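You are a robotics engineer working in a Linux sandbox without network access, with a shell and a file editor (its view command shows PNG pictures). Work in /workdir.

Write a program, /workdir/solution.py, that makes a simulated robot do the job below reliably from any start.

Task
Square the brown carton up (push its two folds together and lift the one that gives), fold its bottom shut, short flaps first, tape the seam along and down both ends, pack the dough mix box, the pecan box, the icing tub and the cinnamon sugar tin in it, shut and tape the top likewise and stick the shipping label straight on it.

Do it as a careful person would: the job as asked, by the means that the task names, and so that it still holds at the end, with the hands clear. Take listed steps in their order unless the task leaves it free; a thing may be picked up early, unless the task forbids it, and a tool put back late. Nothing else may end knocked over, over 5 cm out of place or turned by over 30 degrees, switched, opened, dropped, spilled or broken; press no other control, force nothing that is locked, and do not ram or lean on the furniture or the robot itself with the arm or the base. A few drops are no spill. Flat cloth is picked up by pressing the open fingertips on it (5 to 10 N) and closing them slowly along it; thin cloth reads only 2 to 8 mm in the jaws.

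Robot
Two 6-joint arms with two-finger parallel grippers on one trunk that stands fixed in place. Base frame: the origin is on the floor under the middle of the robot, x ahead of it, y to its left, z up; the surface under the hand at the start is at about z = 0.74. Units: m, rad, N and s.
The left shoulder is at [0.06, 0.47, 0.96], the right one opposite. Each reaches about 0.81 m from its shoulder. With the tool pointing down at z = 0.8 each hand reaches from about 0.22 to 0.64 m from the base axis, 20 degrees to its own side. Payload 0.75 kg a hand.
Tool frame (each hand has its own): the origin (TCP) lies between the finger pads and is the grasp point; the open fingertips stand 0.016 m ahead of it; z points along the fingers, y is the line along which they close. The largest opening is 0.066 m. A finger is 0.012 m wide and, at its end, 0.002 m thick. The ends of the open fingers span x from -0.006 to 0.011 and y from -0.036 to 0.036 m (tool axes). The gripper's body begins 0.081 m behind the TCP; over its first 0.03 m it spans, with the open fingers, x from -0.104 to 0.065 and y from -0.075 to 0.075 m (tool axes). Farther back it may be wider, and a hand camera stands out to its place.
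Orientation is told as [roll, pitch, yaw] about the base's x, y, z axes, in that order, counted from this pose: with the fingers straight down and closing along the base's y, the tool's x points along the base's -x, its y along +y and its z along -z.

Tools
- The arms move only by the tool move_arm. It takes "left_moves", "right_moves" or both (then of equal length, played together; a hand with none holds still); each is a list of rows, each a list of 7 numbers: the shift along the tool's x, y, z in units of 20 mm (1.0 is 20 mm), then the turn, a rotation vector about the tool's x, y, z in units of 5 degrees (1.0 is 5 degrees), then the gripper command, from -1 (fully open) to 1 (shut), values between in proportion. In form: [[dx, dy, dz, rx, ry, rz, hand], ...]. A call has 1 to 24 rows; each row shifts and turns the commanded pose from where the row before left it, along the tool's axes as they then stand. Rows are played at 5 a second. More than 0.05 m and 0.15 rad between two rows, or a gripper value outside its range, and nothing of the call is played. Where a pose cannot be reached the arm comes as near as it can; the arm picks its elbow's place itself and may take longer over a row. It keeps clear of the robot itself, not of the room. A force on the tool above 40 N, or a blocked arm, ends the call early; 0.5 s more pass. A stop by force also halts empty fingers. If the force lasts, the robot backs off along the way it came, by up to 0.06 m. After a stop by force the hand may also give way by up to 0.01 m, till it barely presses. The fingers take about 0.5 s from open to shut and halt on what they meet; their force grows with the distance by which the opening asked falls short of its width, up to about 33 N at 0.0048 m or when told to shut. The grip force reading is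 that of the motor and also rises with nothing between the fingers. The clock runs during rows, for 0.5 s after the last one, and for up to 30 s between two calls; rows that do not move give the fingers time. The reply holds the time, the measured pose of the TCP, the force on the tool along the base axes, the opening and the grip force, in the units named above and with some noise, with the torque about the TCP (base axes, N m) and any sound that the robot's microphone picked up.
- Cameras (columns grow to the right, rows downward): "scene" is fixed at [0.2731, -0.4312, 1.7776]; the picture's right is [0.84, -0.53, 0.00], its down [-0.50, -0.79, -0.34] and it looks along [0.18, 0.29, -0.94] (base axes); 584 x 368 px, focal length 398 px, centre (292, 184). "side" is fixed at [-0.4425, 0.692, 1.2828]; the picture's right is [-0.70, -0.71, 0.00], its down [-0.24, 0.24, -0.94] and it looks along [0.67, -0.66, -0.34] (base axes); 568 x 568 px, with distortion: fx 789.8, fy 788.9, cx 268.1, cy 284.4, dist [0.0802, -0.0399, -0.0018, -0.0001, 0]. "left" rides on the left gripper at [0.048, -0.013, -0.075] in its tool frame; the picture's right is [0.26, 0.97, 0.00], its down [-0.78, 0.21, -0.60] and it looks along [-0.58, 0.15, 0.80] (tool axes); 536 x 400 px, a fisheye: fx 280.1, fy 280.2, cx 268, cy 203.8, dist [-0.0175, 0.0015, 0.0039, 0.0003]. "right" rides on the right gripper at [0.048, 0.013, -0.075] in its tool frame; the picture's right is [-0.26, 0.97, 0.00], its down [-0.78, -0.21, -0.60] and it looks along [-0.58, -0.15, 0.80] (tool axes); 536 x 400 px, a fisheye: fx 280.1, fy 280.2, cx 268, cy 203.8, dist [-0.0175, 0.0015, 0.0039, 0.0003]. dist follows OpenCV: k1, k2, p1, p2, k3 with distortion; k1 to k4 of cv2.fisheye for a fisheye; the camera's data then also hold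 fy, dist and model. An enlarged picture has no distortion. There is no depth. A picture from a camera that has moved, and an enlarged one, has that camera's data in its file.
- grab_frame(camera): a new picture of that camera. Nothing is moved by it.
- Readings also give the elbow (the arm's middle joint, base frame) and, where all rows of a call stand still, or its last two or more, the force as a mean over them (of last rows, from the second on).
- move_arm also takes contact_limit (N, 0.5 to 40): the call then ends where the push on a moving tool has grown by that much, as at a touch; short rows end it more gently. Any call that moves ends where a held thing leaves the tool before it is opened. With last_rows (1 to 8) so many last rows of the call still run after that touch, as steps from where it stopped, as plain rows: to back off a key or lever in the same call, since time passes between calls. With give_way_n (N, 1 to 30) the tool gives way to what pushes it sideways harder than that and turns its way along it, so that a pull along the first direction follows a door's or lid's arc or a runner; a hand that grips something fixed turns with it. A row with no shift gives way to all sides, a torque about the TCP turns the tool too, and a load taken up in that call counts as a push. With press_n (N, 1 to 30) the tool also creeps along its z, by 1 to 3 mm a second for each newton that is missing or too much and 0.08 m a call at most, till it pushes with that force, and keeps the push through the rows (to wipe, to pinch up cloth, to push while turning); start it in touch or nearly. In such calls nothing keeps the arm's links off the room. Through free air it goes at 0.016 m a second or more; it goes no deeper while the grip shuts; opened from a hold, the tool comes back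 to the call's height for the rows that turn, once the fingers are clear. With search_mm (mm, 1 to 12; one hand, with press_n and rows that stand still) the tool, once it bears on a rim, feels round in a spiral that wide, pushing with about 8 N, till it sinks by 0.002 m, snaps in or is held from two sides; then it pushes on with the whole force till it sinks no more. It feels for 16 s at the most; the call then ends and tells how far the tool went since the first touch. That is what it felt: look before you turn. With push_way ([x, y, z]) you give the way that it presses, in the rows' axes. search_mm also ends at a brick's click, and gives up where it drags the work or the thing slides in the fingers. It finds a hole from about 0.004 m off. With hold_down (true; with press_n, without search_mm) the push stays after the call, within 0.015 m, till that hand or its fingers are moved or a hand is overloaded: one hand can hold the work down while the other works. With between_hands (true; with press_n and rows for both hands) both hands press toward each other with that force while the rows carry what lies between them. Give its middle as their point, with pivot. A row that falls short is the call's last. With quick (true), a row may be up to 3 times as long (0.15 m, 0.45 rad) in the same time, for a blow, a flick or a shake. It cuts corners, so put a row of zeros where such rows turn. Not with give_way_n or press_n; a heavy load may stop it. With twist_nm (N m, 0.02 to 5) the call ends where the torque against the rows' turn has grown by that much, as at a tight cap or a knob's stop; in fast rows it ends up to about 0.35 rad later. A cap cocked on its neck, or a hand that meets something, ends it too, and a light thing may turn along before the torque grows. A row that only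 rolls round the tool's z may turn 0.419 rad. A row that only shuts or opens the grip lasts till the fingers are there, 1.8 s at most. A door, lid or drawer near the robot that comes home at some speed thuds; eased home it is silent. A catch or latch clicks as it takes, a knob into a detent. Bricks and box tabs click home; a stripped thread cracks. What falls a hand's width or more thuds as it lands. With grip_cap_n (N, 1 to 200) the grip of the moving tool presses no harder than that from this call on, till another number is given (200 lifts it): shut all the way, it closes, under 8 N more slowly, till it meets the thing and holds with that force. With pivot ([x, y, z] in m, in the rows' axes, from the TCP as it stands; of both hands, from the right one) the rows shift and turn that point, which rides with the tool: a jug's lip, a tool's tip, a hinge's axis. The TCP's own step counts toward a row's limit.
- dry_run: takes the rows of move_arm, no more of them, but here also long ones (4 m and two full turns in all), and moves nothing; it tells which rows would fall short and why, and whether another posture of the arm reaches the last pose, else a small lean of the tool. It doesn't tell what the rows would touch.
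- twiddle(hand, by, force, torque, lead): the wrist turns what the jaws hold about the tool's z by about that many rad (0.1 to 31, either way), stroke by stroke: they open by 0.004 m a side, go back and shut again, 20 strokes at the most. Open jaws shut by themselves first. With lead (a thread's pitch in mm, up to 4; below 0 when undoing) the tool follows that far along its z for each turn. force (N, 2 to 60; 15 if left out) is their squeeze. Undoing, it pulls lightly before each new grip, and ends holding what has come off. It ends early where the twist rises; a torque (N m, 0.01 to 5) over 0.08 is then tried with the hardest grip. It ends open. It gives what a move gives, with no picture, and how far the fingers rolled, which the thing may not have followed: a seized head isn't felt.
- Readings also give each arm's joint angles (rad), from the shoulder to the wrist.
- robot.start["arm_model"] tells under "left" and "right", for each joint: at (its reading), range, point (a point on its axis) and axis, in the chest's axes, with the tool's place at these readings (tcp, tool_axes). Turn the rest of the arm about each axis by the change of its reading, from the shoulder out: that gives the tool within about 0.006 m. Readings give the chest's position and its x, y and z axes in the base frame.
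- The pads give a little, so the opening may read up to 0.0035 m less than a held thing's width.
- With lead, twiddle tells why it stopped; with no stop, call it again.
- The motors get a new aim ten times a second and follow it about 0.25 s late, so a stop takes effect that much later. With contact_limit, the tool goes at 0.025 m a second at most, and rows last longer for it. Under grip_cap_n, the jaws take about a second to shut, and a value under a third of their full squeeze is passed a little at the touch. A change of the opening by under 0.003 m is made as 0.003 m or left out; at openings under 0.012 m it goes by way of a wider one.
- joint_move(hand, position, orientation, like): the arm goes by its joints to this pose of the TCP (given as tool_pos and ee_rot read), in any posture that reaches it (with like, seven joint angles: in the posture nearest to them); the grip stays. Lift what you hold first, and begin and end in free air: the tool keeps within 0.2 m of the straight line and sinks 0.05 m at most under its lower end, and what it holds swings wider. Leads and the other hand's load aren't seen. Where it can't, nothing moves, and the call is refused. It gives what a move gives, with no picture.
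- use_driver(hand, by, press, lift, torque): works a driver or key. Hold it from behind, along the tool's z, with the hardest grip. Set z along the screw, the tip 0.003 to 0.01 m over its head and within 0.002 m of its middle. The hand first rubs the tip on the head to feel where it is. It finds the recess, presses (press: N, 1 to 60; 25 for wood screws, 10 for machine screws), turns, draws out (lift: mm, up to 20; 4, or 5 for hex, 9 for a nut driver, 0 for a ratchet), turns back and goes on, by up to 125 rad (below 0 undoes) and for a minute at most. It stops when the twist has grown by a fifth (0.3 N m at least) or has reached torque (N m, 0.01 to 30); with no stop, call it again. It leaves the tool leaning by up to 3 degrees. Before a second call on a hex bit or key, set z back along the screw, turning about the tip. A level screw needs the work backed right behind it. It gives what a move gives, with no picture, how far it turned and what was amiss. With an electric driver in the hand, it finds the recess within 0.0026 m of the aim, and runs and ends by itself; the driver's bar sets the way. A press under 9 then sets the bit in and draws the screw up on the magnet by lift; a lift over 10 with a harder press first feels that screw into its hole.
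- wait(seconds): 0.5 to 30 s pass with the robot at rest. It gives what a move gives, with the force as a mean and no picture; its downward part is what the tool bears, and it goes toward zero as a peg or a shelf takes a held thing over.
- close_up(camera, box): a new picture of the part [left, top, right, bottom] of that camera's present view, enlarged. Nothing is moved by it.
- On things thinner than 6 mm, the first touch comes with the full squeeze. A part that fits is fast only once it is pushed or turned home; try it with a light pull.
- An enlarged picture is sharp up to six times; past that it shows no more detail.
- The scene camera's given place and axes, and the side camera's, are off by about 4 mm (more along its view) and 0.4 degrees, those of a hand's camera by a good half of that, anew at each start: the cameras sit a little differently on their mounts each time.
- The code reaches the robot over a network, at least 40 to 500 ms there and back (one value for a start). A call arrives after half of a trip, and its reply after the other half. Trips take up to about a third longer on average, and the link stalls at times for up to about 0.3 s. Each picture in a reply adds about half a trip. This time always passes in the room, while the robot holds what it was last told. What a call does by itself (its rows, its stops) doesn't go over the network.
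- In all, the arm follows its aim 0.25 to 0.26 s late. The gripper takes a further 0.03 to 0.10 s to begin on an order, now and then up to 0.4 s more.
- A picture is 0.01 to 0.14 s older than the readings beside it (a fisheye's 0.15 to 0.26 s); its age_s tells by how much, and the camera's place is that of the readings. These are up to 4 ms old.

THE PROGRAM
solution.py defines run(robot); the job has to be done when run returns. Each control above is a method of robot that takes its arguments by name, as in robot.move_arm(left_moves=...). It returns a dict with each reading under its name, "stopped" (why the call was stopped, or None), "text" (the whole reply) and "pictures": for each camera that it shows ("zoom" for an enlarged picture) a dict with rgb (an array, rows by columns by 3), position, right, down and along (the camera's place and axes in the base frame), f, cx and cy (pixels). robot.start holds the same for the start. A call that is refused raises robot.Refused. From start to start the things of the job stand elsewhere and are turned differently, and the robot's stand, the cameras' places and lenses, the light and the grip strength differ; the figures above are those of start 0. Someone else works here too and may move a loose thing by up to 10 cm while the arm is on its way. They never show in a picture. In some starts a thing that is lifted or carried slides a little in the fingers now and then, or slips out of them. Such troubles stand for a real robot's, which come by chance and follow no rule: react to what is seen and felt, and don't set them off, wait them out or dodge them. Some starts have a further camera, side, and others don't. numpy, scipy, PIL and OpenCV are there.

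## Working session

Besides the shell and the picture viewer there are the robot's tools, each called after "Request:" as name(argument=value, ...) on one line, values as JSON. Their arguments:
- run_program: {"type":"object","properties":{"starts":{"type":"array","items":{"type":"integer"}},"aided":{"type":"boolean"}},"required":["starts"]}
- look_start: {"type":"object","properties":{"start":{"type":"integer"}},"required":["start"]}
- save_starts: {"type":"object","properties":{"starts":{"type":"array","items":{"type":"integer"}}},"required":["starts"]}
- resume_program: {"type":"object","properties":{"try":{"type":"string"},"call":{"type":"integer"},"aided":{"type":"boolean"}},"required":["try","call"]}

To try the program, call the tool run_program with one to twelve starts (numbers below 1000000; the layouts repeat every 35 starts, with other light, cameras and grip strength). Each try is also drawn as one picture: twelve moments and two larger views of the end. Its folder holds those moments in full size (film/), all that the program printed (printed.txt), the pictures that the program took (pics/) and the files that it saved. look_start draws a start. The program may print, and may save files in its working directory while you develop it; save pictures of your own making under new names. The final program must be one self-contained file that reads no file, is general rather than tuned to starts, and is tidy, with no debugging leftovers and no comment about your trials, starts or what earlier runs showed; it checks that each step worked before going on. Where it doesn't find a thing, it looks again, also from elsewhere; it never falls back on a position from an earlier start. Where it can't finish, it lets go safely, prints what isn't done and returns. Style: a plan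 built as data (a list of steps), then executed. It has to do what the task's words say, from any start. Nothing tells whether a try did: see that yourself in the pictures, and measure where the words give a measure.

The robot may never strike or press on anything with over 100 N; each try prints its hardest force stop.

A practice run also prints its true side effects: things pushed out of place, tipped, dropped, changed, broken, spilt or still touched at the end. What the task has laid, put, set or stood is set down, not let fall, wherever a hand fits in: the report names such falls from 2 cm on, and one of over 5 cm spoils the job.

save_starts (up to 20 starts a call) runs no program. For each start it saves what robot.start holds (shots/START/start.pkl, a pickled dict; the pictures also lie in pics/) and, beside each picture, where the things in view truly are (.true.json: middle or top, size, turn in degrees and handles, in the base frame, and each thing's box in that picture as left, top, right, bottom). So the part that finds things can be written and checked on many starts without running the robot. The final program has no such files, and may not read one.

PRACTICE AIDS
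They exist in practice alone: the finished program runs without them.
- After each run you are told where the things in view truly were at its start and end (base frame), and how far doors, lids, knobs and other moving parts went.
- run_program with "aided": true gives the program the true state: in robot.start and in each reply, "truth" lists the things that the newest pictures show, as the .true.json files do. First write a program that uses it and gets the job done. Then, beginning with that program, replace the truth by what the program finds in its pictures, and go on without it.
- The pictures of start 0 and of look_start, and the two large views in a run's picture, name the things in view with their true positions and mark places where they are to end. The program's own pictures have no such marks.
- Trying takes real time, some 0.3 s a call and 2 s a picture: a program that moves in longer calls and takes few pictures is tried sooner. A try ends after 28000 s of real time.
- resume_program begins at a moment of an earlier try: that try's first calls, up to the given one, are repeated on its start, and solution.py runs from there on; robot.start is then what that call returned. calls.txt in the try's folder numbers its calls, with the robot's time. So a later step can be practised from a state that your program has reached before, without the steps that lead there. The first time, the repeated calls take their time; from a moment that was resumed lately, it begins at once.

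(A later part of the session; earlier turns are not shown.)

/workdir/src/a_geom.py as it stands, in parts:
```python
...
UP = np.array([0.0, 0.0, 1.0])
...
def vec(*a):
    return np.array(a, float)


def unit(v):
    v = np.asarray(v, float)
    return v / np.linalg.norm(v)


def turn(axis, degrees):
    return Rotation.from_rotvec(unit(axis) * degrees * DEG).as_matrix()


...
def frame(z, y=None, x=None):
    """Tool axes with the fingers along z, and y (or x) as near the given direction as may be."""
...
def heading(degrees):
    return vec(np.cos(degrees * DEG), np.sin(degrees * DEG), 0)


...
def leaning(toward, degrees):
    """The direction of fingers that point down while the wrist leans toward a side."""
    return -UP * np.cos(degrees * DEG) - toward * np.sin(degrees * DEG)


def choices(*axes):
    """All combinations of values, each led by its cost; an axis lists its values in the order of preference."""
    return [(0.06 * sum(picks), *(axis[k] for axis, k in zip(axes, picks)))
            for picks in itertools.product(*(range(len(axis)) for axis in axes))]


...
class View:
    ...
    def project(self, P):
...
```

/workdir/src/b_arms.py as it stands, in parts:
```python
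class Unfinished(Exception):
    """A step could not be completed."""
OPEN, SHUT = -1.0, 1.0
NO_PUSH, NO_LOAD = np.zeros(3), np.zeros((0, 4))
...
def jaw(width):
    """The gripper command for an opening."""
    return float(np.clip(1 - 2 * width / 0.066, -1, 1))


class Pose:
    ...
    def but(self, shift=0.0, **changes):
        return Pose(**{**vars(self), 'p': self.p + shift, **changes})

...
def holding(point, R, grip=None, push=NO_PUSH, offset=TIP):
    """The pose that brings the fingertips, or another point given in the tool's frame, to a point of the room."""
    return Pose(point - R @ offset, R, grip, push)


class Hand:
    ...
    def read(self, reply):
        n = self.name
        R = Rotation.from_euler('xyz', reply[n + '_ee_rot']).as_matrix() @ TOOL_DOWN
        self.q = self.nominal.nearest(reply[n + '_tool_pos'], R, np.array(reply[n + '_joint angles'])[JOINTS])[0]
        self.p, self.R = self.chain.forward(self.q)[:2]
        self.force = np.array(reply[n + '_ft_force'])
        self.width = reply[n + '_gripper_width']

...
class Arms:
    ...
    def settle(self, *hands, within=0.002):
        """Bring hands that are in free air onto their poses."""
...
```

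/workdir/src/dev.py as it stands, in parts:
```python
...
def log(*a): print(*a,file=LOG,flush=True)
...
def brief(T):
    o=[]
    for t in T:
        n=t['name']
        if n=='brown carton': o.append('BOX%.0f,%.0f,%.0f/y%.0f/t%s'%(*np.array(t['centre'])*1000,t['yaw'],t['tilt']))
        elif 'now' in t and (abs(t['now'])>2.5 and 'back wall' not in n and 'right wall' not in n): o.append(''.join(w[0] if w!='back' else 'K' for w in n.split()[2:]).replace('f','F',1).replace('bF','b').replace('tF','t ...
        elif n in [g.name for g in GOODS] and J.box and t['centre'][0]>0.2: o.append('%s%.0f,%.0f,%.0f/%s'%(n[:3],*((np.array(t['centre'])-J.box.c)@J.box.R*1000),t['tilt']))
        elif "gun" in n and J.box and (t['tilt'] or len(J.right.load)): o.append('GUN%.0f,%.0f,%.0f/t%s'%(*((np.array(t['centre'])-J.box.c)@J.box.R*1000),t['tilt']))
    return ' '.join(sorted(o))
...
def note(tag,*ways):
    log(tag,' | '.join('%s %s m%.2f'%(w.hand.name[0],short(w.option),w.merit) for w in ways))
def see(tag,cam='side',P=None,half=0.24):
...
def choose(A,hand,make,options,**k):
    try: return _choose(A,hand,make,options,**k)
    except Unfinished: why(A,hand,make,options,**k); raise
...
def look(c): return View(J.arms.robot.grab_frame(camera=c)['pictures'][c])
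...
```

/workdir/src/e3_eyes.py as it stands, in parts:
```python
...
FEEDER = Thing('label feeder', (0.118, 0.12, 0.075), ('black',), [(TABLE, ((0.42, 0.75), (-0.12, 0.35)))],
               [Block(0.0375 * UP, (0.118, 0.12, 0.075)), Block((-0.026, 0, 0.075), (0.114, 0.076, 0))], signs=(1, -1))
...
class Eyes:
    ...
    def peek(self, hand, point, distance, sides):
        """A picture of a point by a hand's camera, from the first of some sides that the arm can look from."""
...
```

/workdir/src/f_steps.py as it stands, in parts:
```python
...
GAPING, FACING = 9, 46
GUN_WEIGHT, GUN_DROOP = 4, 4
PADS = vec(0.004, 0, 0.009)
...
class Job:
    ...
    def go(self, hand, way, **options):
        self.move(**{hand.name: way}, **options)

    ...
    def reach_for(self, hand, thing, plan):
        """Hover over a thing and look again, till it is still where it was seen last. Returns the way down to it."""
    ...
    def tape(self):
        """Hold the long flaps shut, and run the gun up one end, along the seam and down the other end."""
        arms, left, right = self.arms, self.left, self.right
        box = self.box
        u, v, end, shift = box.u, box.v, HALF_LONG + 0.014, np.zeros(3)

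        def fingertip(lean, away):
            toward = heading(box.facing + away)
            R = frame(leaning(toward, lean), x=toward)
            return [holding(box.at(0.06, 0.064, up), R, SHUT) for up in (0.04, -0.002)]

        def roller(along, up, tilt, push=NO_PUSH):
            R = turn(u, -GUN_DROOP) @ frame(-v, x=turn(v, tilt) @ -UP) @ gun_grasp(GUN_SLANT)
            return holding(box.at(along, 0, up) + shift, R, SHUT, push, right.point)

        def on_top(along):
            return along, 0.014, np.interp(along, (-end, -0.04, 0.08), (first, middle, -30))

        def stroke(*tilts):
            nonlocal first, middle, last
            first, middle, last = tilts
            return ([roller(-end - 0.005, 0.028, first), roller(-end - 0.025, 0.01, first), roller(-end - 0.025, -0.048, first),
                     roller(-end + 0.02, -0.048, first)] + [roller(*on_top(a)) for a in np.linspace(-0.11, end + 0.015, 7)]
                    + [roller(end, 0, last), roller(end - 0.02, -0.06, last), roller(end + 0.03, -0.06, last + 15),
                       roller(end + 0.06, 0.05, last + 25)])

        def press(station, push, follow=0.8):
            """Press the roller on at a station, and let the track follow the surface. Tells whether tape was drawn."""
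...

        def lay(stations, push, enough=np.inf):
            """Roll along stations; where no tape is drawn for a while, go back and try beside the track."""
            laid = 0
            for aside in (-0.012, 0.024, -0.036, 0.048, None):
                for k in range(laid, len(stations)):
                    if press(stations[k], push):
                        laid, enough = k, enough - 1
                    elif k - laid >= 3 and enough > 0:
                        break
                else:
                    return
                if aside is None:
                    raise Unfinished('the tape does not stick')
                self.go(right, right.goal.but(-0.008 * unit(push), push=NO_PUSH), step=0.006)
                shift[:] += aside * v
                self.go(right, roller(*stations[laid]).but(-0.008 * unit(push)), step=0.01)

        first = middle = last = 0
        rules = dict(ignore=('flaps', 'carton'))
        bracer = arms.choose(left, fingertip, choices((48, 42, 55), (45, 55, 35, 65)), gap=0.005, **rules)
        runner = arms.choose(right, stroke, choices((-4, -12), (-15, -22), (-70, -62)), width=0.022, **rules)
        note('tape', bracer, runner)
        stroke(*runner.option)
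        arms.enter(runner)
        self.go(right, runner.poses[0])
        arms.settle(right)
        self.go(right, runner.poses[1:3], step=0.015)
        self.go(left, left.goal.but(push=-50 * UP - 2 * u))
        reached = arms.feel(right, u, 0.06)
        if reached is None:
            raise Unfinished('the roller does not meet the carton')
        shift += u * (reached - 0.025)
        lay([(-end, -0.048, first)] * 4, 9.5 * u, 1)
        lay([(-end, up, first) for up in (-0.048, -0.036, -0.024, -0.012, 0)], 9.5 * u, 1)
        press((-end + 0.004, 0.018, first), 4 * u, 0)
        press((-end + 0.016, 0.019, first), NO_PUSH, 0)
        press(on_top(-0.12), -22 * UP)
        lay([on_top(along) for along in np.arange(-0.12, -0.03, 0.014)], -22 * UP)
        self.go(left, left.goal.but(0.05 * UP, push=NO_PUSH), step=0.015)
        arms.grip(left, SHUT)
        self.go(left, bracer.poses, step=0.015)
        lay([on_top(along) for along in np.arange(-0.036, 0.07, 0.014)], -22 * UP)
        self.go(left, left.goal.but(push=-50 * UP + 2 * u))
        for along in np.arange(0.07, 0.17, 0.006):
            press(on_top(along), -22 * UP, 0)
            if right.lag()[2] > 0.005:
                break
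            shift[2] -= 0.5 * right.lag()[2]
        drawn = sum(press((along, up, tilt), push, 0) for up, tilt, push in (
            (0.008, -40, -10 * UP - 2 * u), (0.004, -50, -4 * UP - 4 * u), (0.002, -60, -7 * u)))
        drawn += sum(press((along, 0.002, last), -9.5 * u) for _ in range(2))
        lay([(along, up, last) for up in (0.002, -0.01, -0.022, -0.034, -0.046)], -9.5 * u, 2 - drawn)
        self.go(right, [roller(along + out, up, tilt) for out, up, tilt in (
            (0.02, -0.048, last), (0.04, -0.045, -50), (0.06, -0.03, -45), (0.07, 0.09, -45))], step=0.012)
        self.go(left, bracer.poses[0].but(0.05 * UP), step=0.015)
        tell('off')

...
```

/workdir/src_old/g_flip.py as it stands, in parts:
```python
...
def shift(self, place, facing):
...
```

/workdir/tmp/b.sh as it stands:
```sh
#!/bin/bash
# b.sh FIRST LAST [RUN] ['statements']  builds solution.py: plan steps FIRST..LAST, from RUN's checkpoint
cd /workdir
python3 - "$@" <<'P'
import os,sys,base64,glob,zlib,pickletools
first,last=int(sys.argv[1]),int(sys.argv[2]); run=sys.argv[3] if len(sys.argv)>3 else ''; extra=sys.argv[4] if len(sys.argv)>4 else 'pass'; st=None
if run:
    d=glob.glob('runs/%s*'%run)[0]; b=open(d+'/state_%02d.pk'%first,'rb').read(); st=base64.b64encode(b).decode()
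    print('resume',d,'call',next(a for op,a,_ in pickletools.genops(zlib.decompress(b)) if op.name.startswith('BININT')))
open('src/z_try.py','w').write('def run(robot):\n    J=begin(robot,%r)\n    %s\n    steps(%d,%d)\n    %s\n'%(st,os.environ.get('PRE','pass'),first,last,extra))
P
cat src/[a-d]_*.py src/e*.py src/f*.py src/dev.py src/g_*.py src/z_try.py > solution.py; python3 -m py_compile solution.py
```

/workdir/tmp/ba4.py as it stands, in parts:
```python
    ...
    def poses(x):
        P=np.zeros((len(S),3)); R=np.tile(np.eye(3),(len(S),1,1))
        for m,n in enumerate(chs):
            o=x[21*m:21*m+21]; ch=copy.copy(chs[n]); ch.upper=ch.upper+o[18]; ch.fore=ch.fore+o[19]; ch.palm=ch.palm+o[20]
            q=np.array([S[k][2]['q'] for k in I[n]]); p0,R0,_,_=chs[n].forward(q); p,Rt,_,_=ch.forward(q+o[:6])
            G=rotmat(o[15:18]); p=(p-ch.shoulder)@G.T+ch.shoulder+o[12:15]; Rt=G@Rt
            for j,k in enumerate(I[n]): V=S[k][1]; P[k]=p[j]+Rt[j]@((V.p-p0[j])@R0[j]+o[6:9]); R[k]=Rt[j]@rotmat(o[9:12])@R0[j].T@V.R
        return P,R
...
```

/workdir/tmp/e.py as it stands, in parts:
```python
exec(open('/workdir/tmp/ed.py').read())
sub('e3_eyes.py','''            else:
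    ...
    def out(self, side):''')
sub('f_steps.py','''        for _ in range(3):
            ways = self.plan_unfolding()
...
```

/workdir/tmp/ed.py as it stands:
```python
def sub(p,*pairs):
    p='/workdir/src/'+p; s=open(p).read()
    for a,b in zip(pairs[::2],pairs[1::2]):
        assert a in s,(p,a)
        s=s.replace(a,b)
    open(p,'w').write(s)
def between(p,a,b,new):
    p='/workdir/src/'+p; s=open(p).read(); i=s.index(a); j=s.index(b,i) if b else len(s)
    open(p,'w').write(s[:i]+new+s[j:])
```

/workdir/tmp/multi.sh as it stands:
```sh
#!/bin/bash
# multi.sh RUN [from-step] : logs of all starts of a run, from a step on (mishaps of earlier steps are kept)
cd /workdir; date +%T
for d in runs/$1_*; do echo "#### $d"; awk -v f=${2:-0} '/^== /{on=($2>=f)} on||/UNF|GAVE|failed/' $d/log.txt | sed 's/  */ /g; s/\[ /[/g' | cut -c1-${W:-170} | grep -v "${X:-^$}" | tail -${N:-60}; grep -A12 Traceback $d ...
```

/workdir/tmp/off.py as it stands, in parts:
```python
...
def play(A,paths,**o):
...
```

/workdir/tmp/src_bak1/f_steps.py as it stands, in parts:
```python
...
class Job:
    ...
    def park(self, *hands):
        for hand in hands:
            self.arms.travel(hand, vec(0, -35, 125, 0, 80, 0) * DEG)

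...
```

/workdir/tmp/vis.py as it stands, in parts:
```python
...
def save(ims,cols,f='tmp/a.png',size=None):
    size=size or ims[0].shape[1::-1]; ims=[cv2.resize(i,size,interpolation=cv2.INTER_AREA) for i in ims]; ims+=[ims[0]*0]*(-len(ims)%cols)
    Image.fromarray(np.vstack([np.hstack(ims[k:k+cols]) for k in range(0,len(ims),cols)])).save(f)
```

Request:
resume_program(try="107_start13", call=707, aided=true)

```text
start 13: the program ran to its end; ended at 1455 s after 288 calls; force stops 0; side effects: none; picture: runs/109_start13/film.png
truly, at the start (base frame, m): brown carton middle [0.442, -0.15, 0.742], turned -77.0 degrees; dough mix box middle [0.39, 0.265, 0.779], turned 5.0 degrees; brown carton inside top [0.394, -0.161, 0.828], turned -77.0 degrees; pecan box middle [0.489, 0.177, 0.771], turned 5.0 degrees; icing tub middle [0.369, 0.174, 0.774], turned 2.0 degrees; cinnamon sugar tin middle [0.505, 0.27, 0.78], turned 2.0 degrees; shipping label middle [0.599, 0.118, 0.815], turned -87.0 degrees; packing board middle [0.435, 0.221, 0.742], turned 2.0 degrees; brown carton left bottom flap middle [0.342, -0.138, 0.749], turned to 0.0 degrees (shut 90.0, open 0.0); brown carton front bottom flap middle [0.346, -0.173, 0.742], turned to 0.0 degrees (shut 90.0, open 0.0); brown carton left wall middle [0.434, -0.116, 0.749], turned to 2.0 degrees (shut 90.0, open 0.0); label feeder middle [0.625, 0.119, 0.777], turned -87.0 degrees; brown carton back bottom flap middle [0.385, -0.338, 0.752], turned to 0.0 degrees (shut 90.0, open 0.0); brown carton left top flap middle [0.526, -0.094, 0.749], turned to 0.0 degrees (shut 90.0, open 0.0); brown carton front top flap middle [0.538, -0.127, 0.742], turned to 0.0 degrees (shut 90.0,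 open 0.0); brown carton back wall middle [0.481, -0.315, 0.752], turned to 178.0 degrees (shut 90.0, open 0.0)
truly, at the end (base frame, m): brown carton middle [0.445, -0.114, 0.797], turned -45.0 degrees; dough mix box middle [0.378, -0.236, 0.781], turned -45.0 degrees; cinnamon sugar tin middle [0.443, -0.191, 0.782], turned 16.0 degrees; shipping label middle [0.599, 0.118, 0.815], turned -87.0 degrees; red tape gun middle [0.521, -0.525, 0.769], turned 26.0 degrees; brown carton right wall middle [0.467, -0.26, 0.797], turned to 91.5 degrees (shut 90.0, open 0.0); brown carton right top flap middle [0.437, -0.229, 0.849], turned to 90.0 degrees (shut 90.0, open 0.0); brown carton right bottom flap middle [0.437, -0.229, 0.745], turned to 89.7 degrees (shut 90.0, open 0.0); brown carton back wall middle [0.318, -0.233, 0.797], turned to 88.5 degrees (shut 90.0, open 0.0); brown carton back top flap middle [0.348, -0.203, 0.853], turned to 90.1 degrees (shut 90.0, open 0.0); brown carton back bottom flap middle [0.348, -0.203, 0.742], turned to 90.0 degrees (shut 90.0, open 0.0); packing board middle [0.435, 0.221, 0.742], turned 2.0 degrees; brown carton front top flap middle [0.414, -0.145, 0.853], turned to 90.3 degrees (shut 90.0, open 0.0); brown carton front bottom flap middle [0.414, -0.145, 0.742], turned to 90.0 degrees (shut 90.0, open 0.0)
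truly, parts that move: brown carton left bottom flap turns from 90 (shut) to 0 (open) degrees: 0 at the start, 0 to 89.8 on the way, 89.7 at the end; brown carton front bottom flap turns from 90 (shut) to 0 (open) degrees: 0 at the start, 0 to 90 on the way, 90 at the end; brown carton left wall turns from 90 (shut) to 0 (open) degrees: 2 at the start, 2 to 92.1 on the way, 91.5 at the end; brown carton back bottom flap turns from 90 (shut) to 0 (open) degrees: 0 at the start, 0 to 90 on the way, 90 at the end; brown carton left top flap turns from 90 (shut) to 0 (open) degrees: 0 at the start, -1.2 to 97.8 on the way, 90 at the end; brown carton front top flap turns from 90 (shut) to 0 (open) degrees: 0 at the start, -24.2 to 90.3 on the way, 90.3 at the end; brown carton back wall turns from 90 (shut) to 0 (open) degrees: 178 at the start, 87.9 to 178 on the way, 88.5 at the end; brown carton right top flap turns from 90 (shut) to 0 (open) degrees: 1.3 at the start, 1.3 to 105.2 on the way, 90 at the end
```

```bash
cd /workdir; N=110 W=200 tmp/multi.sh 109 7 | sed 's/| true.*//; s/ GUN[^ ]*//'
```

```text
20:39:44
#### runs/109_start13
== 16 pack the pecan box #707
 MOVED pecan box [-0.0007 -0.0041 0. ]
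approach r (12) m1.91
 standing [-3.28 0.378 -0.173 45.28 0. 2.56 -26.6 -22.44 ] [0.33 0.05 0.32] 
packed #744 |r e[0 -1 1] F[-2 -1 -2] w65.9 BOX441,-116,798/y-45/t90 Fb90 Ft-24 Kb90 Kt-25 dou-39,-41,-70/0 lb90 lw92 pec31,51,-78/0
== 17 pack the icing tub #744
 icing tub [0.0891 0.061 0. ] 0.42 0.62
 icing tub [0.4587 0.4787 0. ] 0.00 0.00
 icing tub [0.0893 0.0607 0. ] 0.40 0.63
approach r (12) m1.98
 standing [-2.6 0.378 -0.173 45.52 0. 2.56 -26.12 -21.96 ] [0.34 0.04 0.31] 
packed #786 |r e[0 -1 1] F[1 1 -5] w66.0 BOX443,-115,798/y-46/t90 dou-38,-41,-70/0 ici-38,59,-75/0 pec38,51,-78/0
== 18 pack the cinnamon sugar tin #786
approach r (12) m1.94
 standing [-1.04 0.377 -0.168 44.56 2.4 0.64 -25. -22.44 ] [0.31 0.06 0.33] 
packed #813 |r e[-2 1 1] F[-1 -1 0] w66.0 cin32,-57,-69/0 dou-45,-41,-70/0 rb90
== 19 fold the top #813
 standing [-4.24 0.38 -0.171 45.28 0. 1.6 -25.16 -21.8 ] [0.9 0.04 0.15] 
approach r (8,12) m1.97 | l (58) m1.95
 standing [-2.52 0.38 -0.171 45.28 0. 2.08 -24.2 -18.76 ] [0.68 0.04 0.09] 
shorts #837 |l e[1 -1 6] F[-2 7 7] w66.0 |r e[4 -3 3] F[3 0 7] w66.0 BOX443,-115,797/y-46/t90 cin29,-57,-69/0 dou-48,-41,-70/0 ici-42,59,-75/0 lb90 lt98 pec34,52,-78/0 rt97
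wedged #840 |l e[0 0 -3] F[4 -11 -7] w66.0 |r e[0 1 2] F[1 1 6] w65.7 BOX443,-114,797/y-46/t90 Fb90 Kb90 lt97 rt104
 standing [-4.12 0.38 -0.171 44.8 95. 95. -24.68 -21.8 ] [0.8 0.03 0.16] 
S3 l (70,-1) m1.37 | r (35,210) m1.98 | l (50,0.045) m1.99
pinch #856 |l e[0 0 -1] F[-5 7 5] w2.3 |r e[0 0 1] F[-1 0 3] w65.7 BOX443,-115,797/y-46/t90 cin30,-57,-69/0 dou-47,-42,-70/0 ici-42,58,-75/0 lb90 pec34,51,-78/0 rt105
bent #858 |l e[4 3 2] F[-4 14 8] w2.5 |r e[0 -1 0] F[-3 -3 5] w65.7 BOX443,-116,797/y-46/t90 Ft61 cin28,-58,-69/0 dou-48,-43,-70/0 ici-42,57,-75/0 lw92
near #865 |l e[4 3 -1] F[4 -10 -7] w2.3 |r e[-3 3 4] F[-1 -2 9] w0.0 BOX444,-114,797/y-46/t90 Ft40 Kt88 cin31,-59,-69/0 dou-47,-44,-70/0 ici-40,56,-75/0 lb90 lt90 pec36,50,-78/0 rt90
released #870 |l e[0 0 -4] F[2 -10 -7] w30.4 |r e[-3 8 7] F[-1 1 17] w0.0 BOX445,-114,797/y-45/t90 Ft34 Kt90 dou-47,-45,-70/0 ici-40,55,-75/0 rb90
held #879 |l e[0 -4 13] F[-2 1 15] w66.0 |r e[1 -1 0] F[1 0 -6] w0.0 Fb90 Ft90 lb90
 standing [-3. 0.382 -0.168 46.8 90. 90. 90. 90. ] [0.89 0.02 0.18] 
== 20 fetch the gun #886
gun r (0,0,15) m2.00
gun #900 |r e[-2 0 -4] F[8 -5 -4] w21.7 cin25,-60,-69/0 dou-52,-43,-70/0 ici-42,57,-75/0 pec34,49,-78/0
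== 21 tape the top #900
tape l (48,45) m1.95 | r (-4,-15,-62) m1.89
-0.136 -0.048 #917 vuz[3 -129 -48] lag[-3 -10 0] w21.8 *rip
-0.136 -0.048 #918 vuz[3 -122 -51] lag[-3 -8 3] w22.4 *snap, rip, snap, rip
-0.136 -0.048 #919 vuz[2 -118 -52] lag[-2 -6 4] w22.6 *snap, rip
-0.136 -0.048 #920 vuz[1 -118 -51] lag[-1 -1 3] w22.6
-0.136 -0.048 #921 vuz[1 -118 -51] lag[-1 0 3] w22.6 
-0.136 -0.036 #922 vuz[-2 -117 -41] lag[2 0 5] w22.7 *snap, rip BOX444,-114,797/y-45/t90
-0.136 -0.024 #923 vuz[-2 -118 -30] lag[2 0 6] w22.7 *rip
-0.136 -0.012 #924 vuz[0 -118 -17] lag[0 0 5] w22.7
-0.136 0.000 #925 vuz[-1 -118 -5] lag[1 0 5] w22.7 *rip
-0.132 0.018 #926 vuz[1 -106 18] lag[-1 -7 0] w22.6 *rip pec35,50,-78/0
-0.120 0.019 #927 vuz[0 -100 18] lag[0 -1 1] w21.7
-0.120 0.014 #928 vuz[0 -102 18] lag[0 1 -4] w21.7 *rip pec34,49,-78/0
-0.120 0.014 #929 vuz[-3 -102 18] lag[3 0 -1] w21.7 pec35,50,-78/0
-0.106 0.014 #930 vuz[-4 -93 18] lag[4 6 0] w21.7
-0.092 0.014 #931 vuz[-3 -80 18] lag[3 6 0] w21.7 *rip
-0.078 0.014 #932 vuz[-3 -65 18] lag[3 6 0] w21.7
-0.064 0.014 #933 vuz[-3 -50 18] lag[3 4 0] w21.7 *rip
-0.050 0.014 #934 vuz[-4 -35 18] lag[4 4 0] w21.7
-0.036 0.014 #935 vuz[-5 -22 18] lag[5 4 0] w21.7
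-0.036 0.014 #939 vuz[-5 -22 18] lag[5 4 0] w21.7 pec34,49,-78/0
-0.022 0.014 #940 vuz[-3 -10 18] lag[3 6 0] w21.7
-0.008 0.014 #941 vuz[-2 7 18] lag[2 3 0] w21.7
0.006 0.014 #942 vuz[-3 23 18] lag[3 2 0] w21.7
-0.036 0.014 #945 vuz[-13 -16 18] lag[1 -2 0] w21.7
-0.022 0.014 #946 vuz[-15 -8 18] lag[3 4 0] w21.7
-0.008 0.014 #947 vuz[-15 8 18] lag[3 3 0] w21.7
0.006 0.014 #948 vuz[-14 24 18] lag[2 0 0] w21.7
-0.036 0.014 #951 vuz[12 -17 18] lag[0 -1 0] w21.7 *rip dou-51,-43,-70/0
-0.022 0.014 #952 vuz[8 -10 18] lag[4 6 0] w21.7
-0.008 0.014 #953 vuz[9 6 18] lag[3 4 0] w21.7 *rip
0.006 0.014 #954 vuz[10 18 18] lag[2 6 0] w21.7
0.020 0.014 #955 vuz[8 32 17] lag[4 6 0] w21.7 *rip pec35,50,-78/0
0.034 0.014 #956 vuz[8 47 17] lag[4 6 1] w21.7 *rip
0.048 0.014 #957 vuz[7 62 16] lag[5 5 1] w21.7
0.062 0.014 #958 vuz[7 75 15] lag[5 5 1] w21.8 *rip
0.070 0.014 #960 vuz[7 82 13] lag[5 6 2] w22.0
0.076 0.014 #961 vuz[7 88 12] lag[5 7 2] w22.1
0.082 0.014 #962 vuz[7 94 12] lag[5 7 1] w22.2 *rip
0.088 0.014 #963 vuz[7 99 12] lag[5 8 1] w22.2
0.094 0.014 #964 vuz[7 104 12] lag[5 8 0] w22.2
0.100 0.014 #965 vuz[7 110 12] lag[5 9 0] w22.2
0.106 0.014 #966 vuz[7 116 11] lag[5 9 0] w22.4 *rip
0.112 0.014 #967 vuz[8 122 11] lag[4 9 0] w22.4
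0.118 0.014 #968 vuz[7 128 11] lag[5 9 0] w22.4
0.124 0.014 #969 vuz[0 153 -3] lag[12 -10 14] w21.8
0.124 0.008 #970 vuz[5 142 -7] lag[7 0 12] w21.7
0.124 0.004 #971 vuz[9 136 -7] lag[3 6 8] w21.7
0.124 0.002 #972 vuz[13 133 -8] lag[-1 9 7] w21.8
0.124 0.002 #973 vuz[16 130 -7] lag[-4 13 6] w22.0 *rip
0.124 0.002 #974 vuz[15 126 -9] lag[-3 7 8] w22.5
0.124 0.002 #975 vuz[15 124 -10] lag[-3 3 9] w22.6
0.124 -0.010 #976 vuz[17 124 -19] lag[-5 1 7] w22.7 pec34,49,-78/0
0.124 -0.022 #977 vuz[16 124 -32] lag[-4 0 7] w22.7 *rip BOX445,-114,797/y-45/t90 dou-52,-43,-70/0
0.124 -0.034 #978 vuz[15 124 -44] lag[-3 0 8] w22.7 *snap, rip
0.124 -0.046 #979 vuz[15 124 -56] lag[-3 0 7] w22.7 *rip
off #981 vuz[10 196 82] lag[2 -1 5] w22.6 *snap
== 22 return the gun #981
```

```bash
cd /workdir
python3 - <<'E'
from PIL import Image
im=Image.open('/workdir/runs/109_start13/film.png'); print(im.size)
f=Image.open(sorted(__import__('glob').glob('/workdir/runs/109_start13/film/*'))[-1]); print(f.size)
a=f.crop((230,160,430,320)).resize((800,640),Image.LANCZOS)
g=Image.open(sorted(__import__('glob').glob('/workdir/runs/103_start13/film/*'))[-1]).crop((230,140,430,300)).resize((800,640),Image.LANCZOS)
o=Image.new('RGB',(1600,640)); o.paste(a,(0,0)); o.paste(g,(800,0)); o.save('/workdir/tmp/a.png')
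E
grep "^0.0\|^-0.0\|^-0.1" runs/109_start13/log.txt | sed 's/  */ /g' | awk 'NR%4==0' | cut -c1-110
```

```text
(1280, 1000)
(640, 400)
-0.136 -0.048 #920 vuz[ 1 -118 -51] lag[-1 -1 3] w22.6 GUN-13,-160,95/t90
-0.136 -0.012 #924 vuz[ 0 -118 -17] lag[0 0 5] w22.7 GUN-13,-159,129/t90
-0.120 0.014 #928 vuz[ 0 -102 18] lag[ 0 1 -4] w21.7 *rip GUN-18,-139,161/t90 pec34,49,-78/0
-0.078 0.014 #932 vuz[ -3 -65 18] lag[3 6 0] w21.7 GUN-19,-89,164/t90
-0.036 0.014 #939 vuz[ -5 -22 18] lag[5 4 0] w21.7 pec34,49,-78/0
-0.036 0.014 #945 vuz[-13 -16 18] lag[ 1 -2 0] w21.7 GUN-29,-28,165/t90
-0.036 0.014 #951 vuz[ 12 -17 18] lag[ 0 -1 0] w21.7 *rip GUN-4,-30,165/t89 dou-51,-43,-70/0
0.020 0.014 #955 vuz[ 8 32 17] lag[4 6 0] w21.7 *rip GUN-4,39,165/t89 pec35,50,-78/0
0.070 0.014 #960 vuz[ 7 82 13] lag[5 6 2] w22.0 GUN-4,105,161/t89
0.094 0.014 #964 vuz[ 7 104 12] lag[5 8 0] w22.2 GUN-3,131,160/t90
```

View /workdir/tmp/a.png

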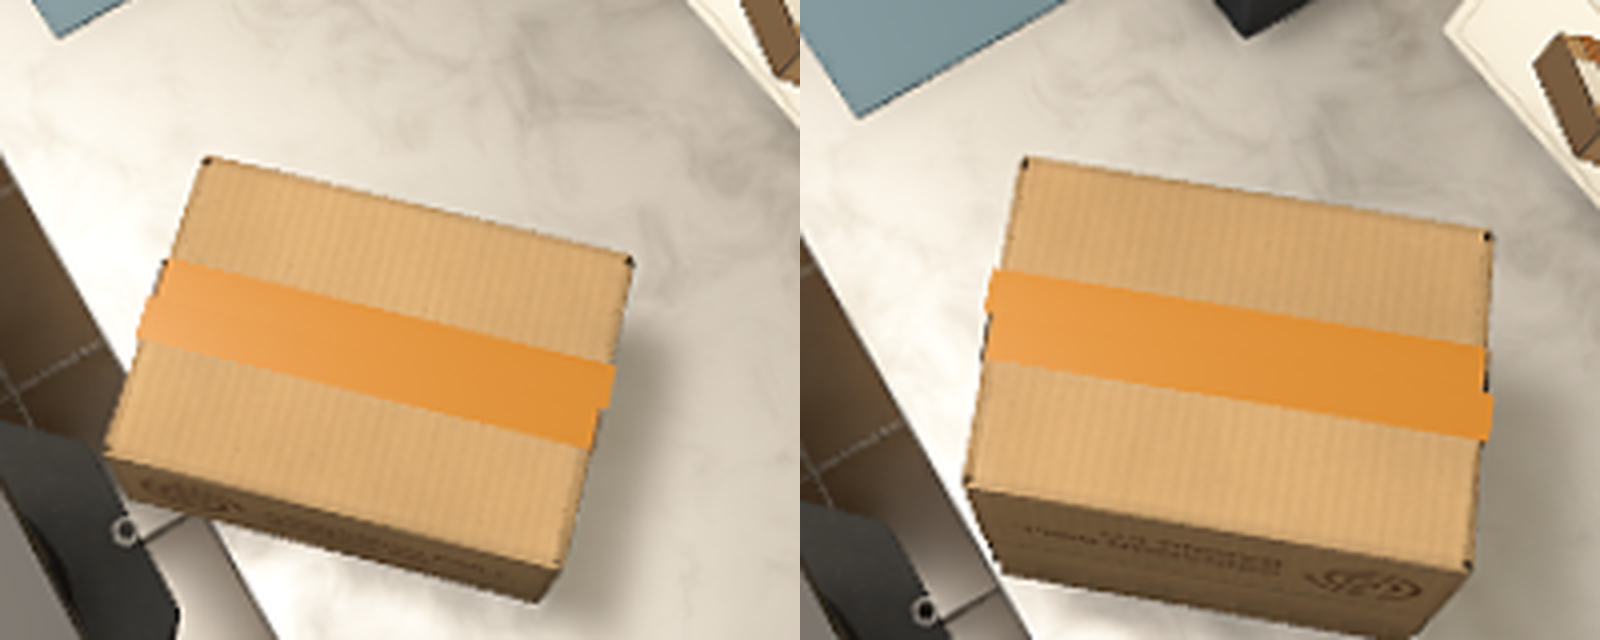

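```bash
cd /workdir; python3 - <<'E'
exec(open('/workdir/tmp/ed.py').read())
between('f_steps.py',"        def lay(stations, push","        first = middle = last = 0",'''        def lay(stations, push, enough=np.inf):
            """Roll along stations; where no tape is drawn for a while, go back and try beside the track."""
            while stations:
                idle.append(stations.pop(0))
                if press(idle[-1], push):
                    idle[:-1], enough = [], enough - 1
                elif len(idle) > 3 and enough > 0:
                    if not asides:
                        raise Unfinished('the tape does not stick')
                    self.go(right, right.goal.but(-0.008 * unit(push), push=NO_PUSH), step=0.006)
                    shift[:] += asides.pop(0) * v
                    self.go(right, roller(*idle[0]).but(-0.008 * unit(push)), step=0.01)
                    stations[:0], idle[:] = idle, []

''')
sub('f_steps.py',"HALF_LONG + 0.014, np.zeros(3)\n","HALF_LONG + 0.014, GUN_ASIDE * box.v\n        idle, asides = [], [0.011, -0.022, 0.033, -0.044, 0.022]\n",
"GUN_WEIGHT, GUN_DROOP = 4, 4","GUN_WEIGHT, GUN_DROOP, GUN_ASIDE = 4, 4, 0.007",
"roller(-end - 0.025, -0.048, first)","roller(-end - 0.025, -0.038, first)","roller(-end + 0.02, -0.048, first)","roller(-end + 0.02, -0.038, first)",
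"roller(end - 0.02, -0.06, last), roller(end + 0.03, -0.06, last + 15)","roller(end - 0.02, -0.045, last), roller(end + 0.03, -0.045, last + 15)",
"""        lay([(-end, -0.048, first)] * 4, 9.5 * u, 1)
        lay([(-end, up, first) for up in (-0.048, -0.036, -0.024, -0.012, 0)], 9.5 * u, 1)
""","""        lay([(-end, -0.038, first)] * 4, 9.5 * u, 1)
        idle.clear()
        lay([(-end, up, first) for up in (-0.029, -0.02, -0.01, 0)], 9.5 * u, 1)
""","""        press(on_top(-0.12), -22 * UP)
""","""        press(on_top(-0.12), -22 * UP)
        idle.clear()
""","np.arange(-0.036, 0.07, 0.014)","np.arange(-0.022, 0.07, 0.014)",
"""        lay([(along, up, last) for up in (0.002, -0.01, -0.022, -0.034, -0.046)], -9.5 * u, 2 - drawn)
""","""        idle.clear()
        lay([(along, up, last) for up in (0.002, -0.008, -0.018, -0.026)], -9.5 * u, 2 - drawn)
""","(0.02, -0.048, last), (0.04, -0.045, -50), (0.06, -0.03, -45)","(0.02, -0.026, last), (0.04, -0.026, -50), (0.06, -0.02, -45)")
sub('dev.py',"""        elif "gun" in n""","""        elif n=='shipping label' and (J.left.p[2]<0.95 or t['centre'][2]>0.82) and J.box and J.box.c[2]<0.9: o.append('LAB%.0f,%.0f,%.0f/y%.0f/t%s'%(*np.array(t['centre'])*1000,t['yaw'],t['tilt']))
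        elif n=='label feeder' and J.box and J.box.c[2]<0.9: o.append('FEED%.0f,%.0f/y%.0f'%(*np.array(t['centre'][:2])*1000,t['yaw']))
        elif "gun" in n""")
E
cat >> src/dev.py <<'E'
def lab1(pitch=20,deep=0.014):
    A=J.arms; h=J.left; J.park(J.right)
    def plan(foot,facing):
        def path(skew,side):
            R=frame(leaning(-heading(facing+skew),90-pitch),y=side*UP)
            p=holding(foot+turn(UP,facing)@vec(-0.083+deep,0,0.075),R,jaw(0.03))
            return [p.but(-0.06*R[:,2]+0.05*UP,grip=OPEN),p.but(-0.03*R[:,2]),p,p.but(0.1*UP)]
        return A.choose(h,path,choices((0,-15,15,-30,30),(1,-1)),touch=(FEEDER.name,),gap=0.01)
    foot,facing=J.eyes.places[FEEDER.name]
    J.eyes.peek(J.right,foot+0.06*UP,0.25,(-100,-120,-80))
    way=J.reach_for(h,FEEDER,plan); note('label',way); foot,facing=J.eyes.places[FEEDER.name]; log(foot,facing); a=heading(facing)
    def s(tag): see(tag,None); r=A.robot.close_up(camera='right',box=box); log('      ',brief([t for t in r['truth'] if 'label' in t['name']]))
    V=J.eyes.cameras.look('right'); c=V.project(foot+0.09*UP-0.06*a); box=[float(x) for x in (c[0]-110,c[1]-82,c[0]+110,c[1]+82)]
    J.go(h,way.poses[1],step=0.01); A.settle(h); J.go(h,way.poses[2],step=0.006); A.settle(h); s('at')
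    A.play({h:[h.goal.but(grip=SHUT)]*4}); s('shut')
    for d in (0.01*UP,0.015*UP,0.025*UP-0.02*a,0.04*UP-0.02*a):
        J.go(h,h.goal.but(d),step=0.005); s('up')
E
PRE='ATTEMPTS=1; globals().update(locals())' tmp/b.sh 23 22 109 'lab1()'
```

```text
resume runs/109_start13 call 995
```

Request:
resume_program(try="109_start13", call=995, aided=true)

```text
start 13: the program ran to its end; ended at 1494 s after 32 calls; force stops 0; side effects: kit label is still touched; picture: runs/110_start13/film.png
truly, at the start (base frame, m): brown carton middle [0.442, -0.15, 0.742], turned -77.0 degrees; dough mix box middle [0.39, 0.265, 0.779], turned 5.0 degrees; brown carton inside top [0.394, -0.161, 0.828], turned -77.0 degrees; pecan box middle [0.489, 0.177, 0.771], turned 5.0 degrees; icing tub middle [0.369, 0.174, 0.774], turned 2.0 degrees; cinnamon sugar tin middle [0.505, 0.27, 0.78], turned 2.0 degrees; shipping label middle [0.599, 0.118, 0.815], turned -87.0 degrees; packing board middle [0.435, 0.221, 0.742], turned 2.0 degrees; brown carton left bottom flap middle [0.342, -0.138, 0.749], turned to 0.0 degrees (shut 90.0, open 0.0); brown carton front bottom flap middle [0.346, -0.173, 0.742], turned to 0.0 degrees (shut 90.0, open 0.0); brown carton left wall middle [0.434, -0.116, 0.749], turned to 2.0 degrees (shut 90.0, open 0.0); label feeder middle [0.625, 0.119, 0.777], turned -87.0 degrees; brown carton back bottom flap middle [0.385, -0.338, 0.752], turned to 0.0 degrees (shut 90.0, open 0.0); brown carton left top flap middle [0.526, -0.094, 0.749], turned to 0.0 degrees (shut 90.0, open 0.0); brown carton front top flap middle [0.538, -0.127, 0.742], turned to 0.0 degrees (shut 90.0, open 0.0); brown carton back wall middle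 [0.481, -0.315, 0.752], turned to 178.0 degrees (shut 90.0, open 0.0)
truly, at the end (base frame, m): brown carton middle [0.445, -0.115, 0.797], turned -46.0 degrees; pecan box middle [0.371, -0.11, 0.773], turned -45.0 degrees; icing tub middle [0.312, -0.16, 0.776], turned -40.0 degrees; cinnamon sugar tin middle [0.442, -0.192, 0.782], turned 14.0 degrees; shipping label middle [0.55, 0.118, 0.877], turned -88.0 degrees; label feeder middle [0.625, 0.119, 0.777], turned -87.0 degrees; brown carton front top flap middle [0.414, -0.145, 0.853], turned to 90.3 degrees (shut 90.0, open 0.0); packing board middle [0.435, 0.221, 0.742], turned 2.0 degrees; brown carton left top flap middle [0.326, -0.118, 0.849], turned to 90.0 degrees (shut 90.0, open 0.0); brown carton right top flap middle [0.437, -0.229, 0.849], turned to 90.0 degrees (shut 90.0, open 0.0); brown carton left wall middle [0.296, -0.086, 0.797], turned to 91.5 degrees (shut 90.0, open 0.0); brown carton right wall middle [0.466, -0.261, 0.797], turned to 91.5 degrees (shut 90.0, open 0.0); brown carton back top flap middle [0.348, -0.202, 0.853], turned to 90.1 degrees (shut 90.0, open 0.0); carton leaflet middle [0.803, -0.206, 0.873], turned -86.0 degrees; brown carton back bottom flap middle [0.348, -0.202, 0.742], turned to 90.0 degrees (shut 90.0, open 0.0); brown carton back wall middle [0.317, -0.232, 0.797], turned to 88.5 degrees (shut 90.0, open 0.0)
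truly, parts that move: brown carton left bottom flap turns from 90 (shut) to 0 (open) degrees: 0 at the start, 0 to 89.8 on the way, 89.7 at the end; brown carton front bottom flap turns from 90 (shut) to 0 (open) degrees: 0 at the start, 0 to 90 on the way, 90 at the end; brown carton left wall turns from 90 (shut) to 0 (open) degrees: 2 at the start, 2 to 92.1 on the way, 91.5 at the end; brown carton back bottom flap turns from 90 (shut) to 0 (open) degrees: 0 at the start, 0 to 90 on the way, 90 at the end; brown carton left top flap turns from 90 (shut) to 0 (open) degrees: 0 at the start, -1.2 to 98.2 on the way, 90 at the end; brown carton front top flap turns from 90 (shut) to 0 (open) degrees: 0 at the start, -24.2 to 90.3 on the way, 90.3 at the end; brown carton back wall turns from 90 (shut) to 0 (open) degrees: 178 at the start, 87.9 to 178 on the way, 88.5 at the end; brown carton right top flap turns from 90 (shut) to 0 (open) degrees: 1.3 at the start, 1.3 to 105.2 on the way, 90 at the end
```

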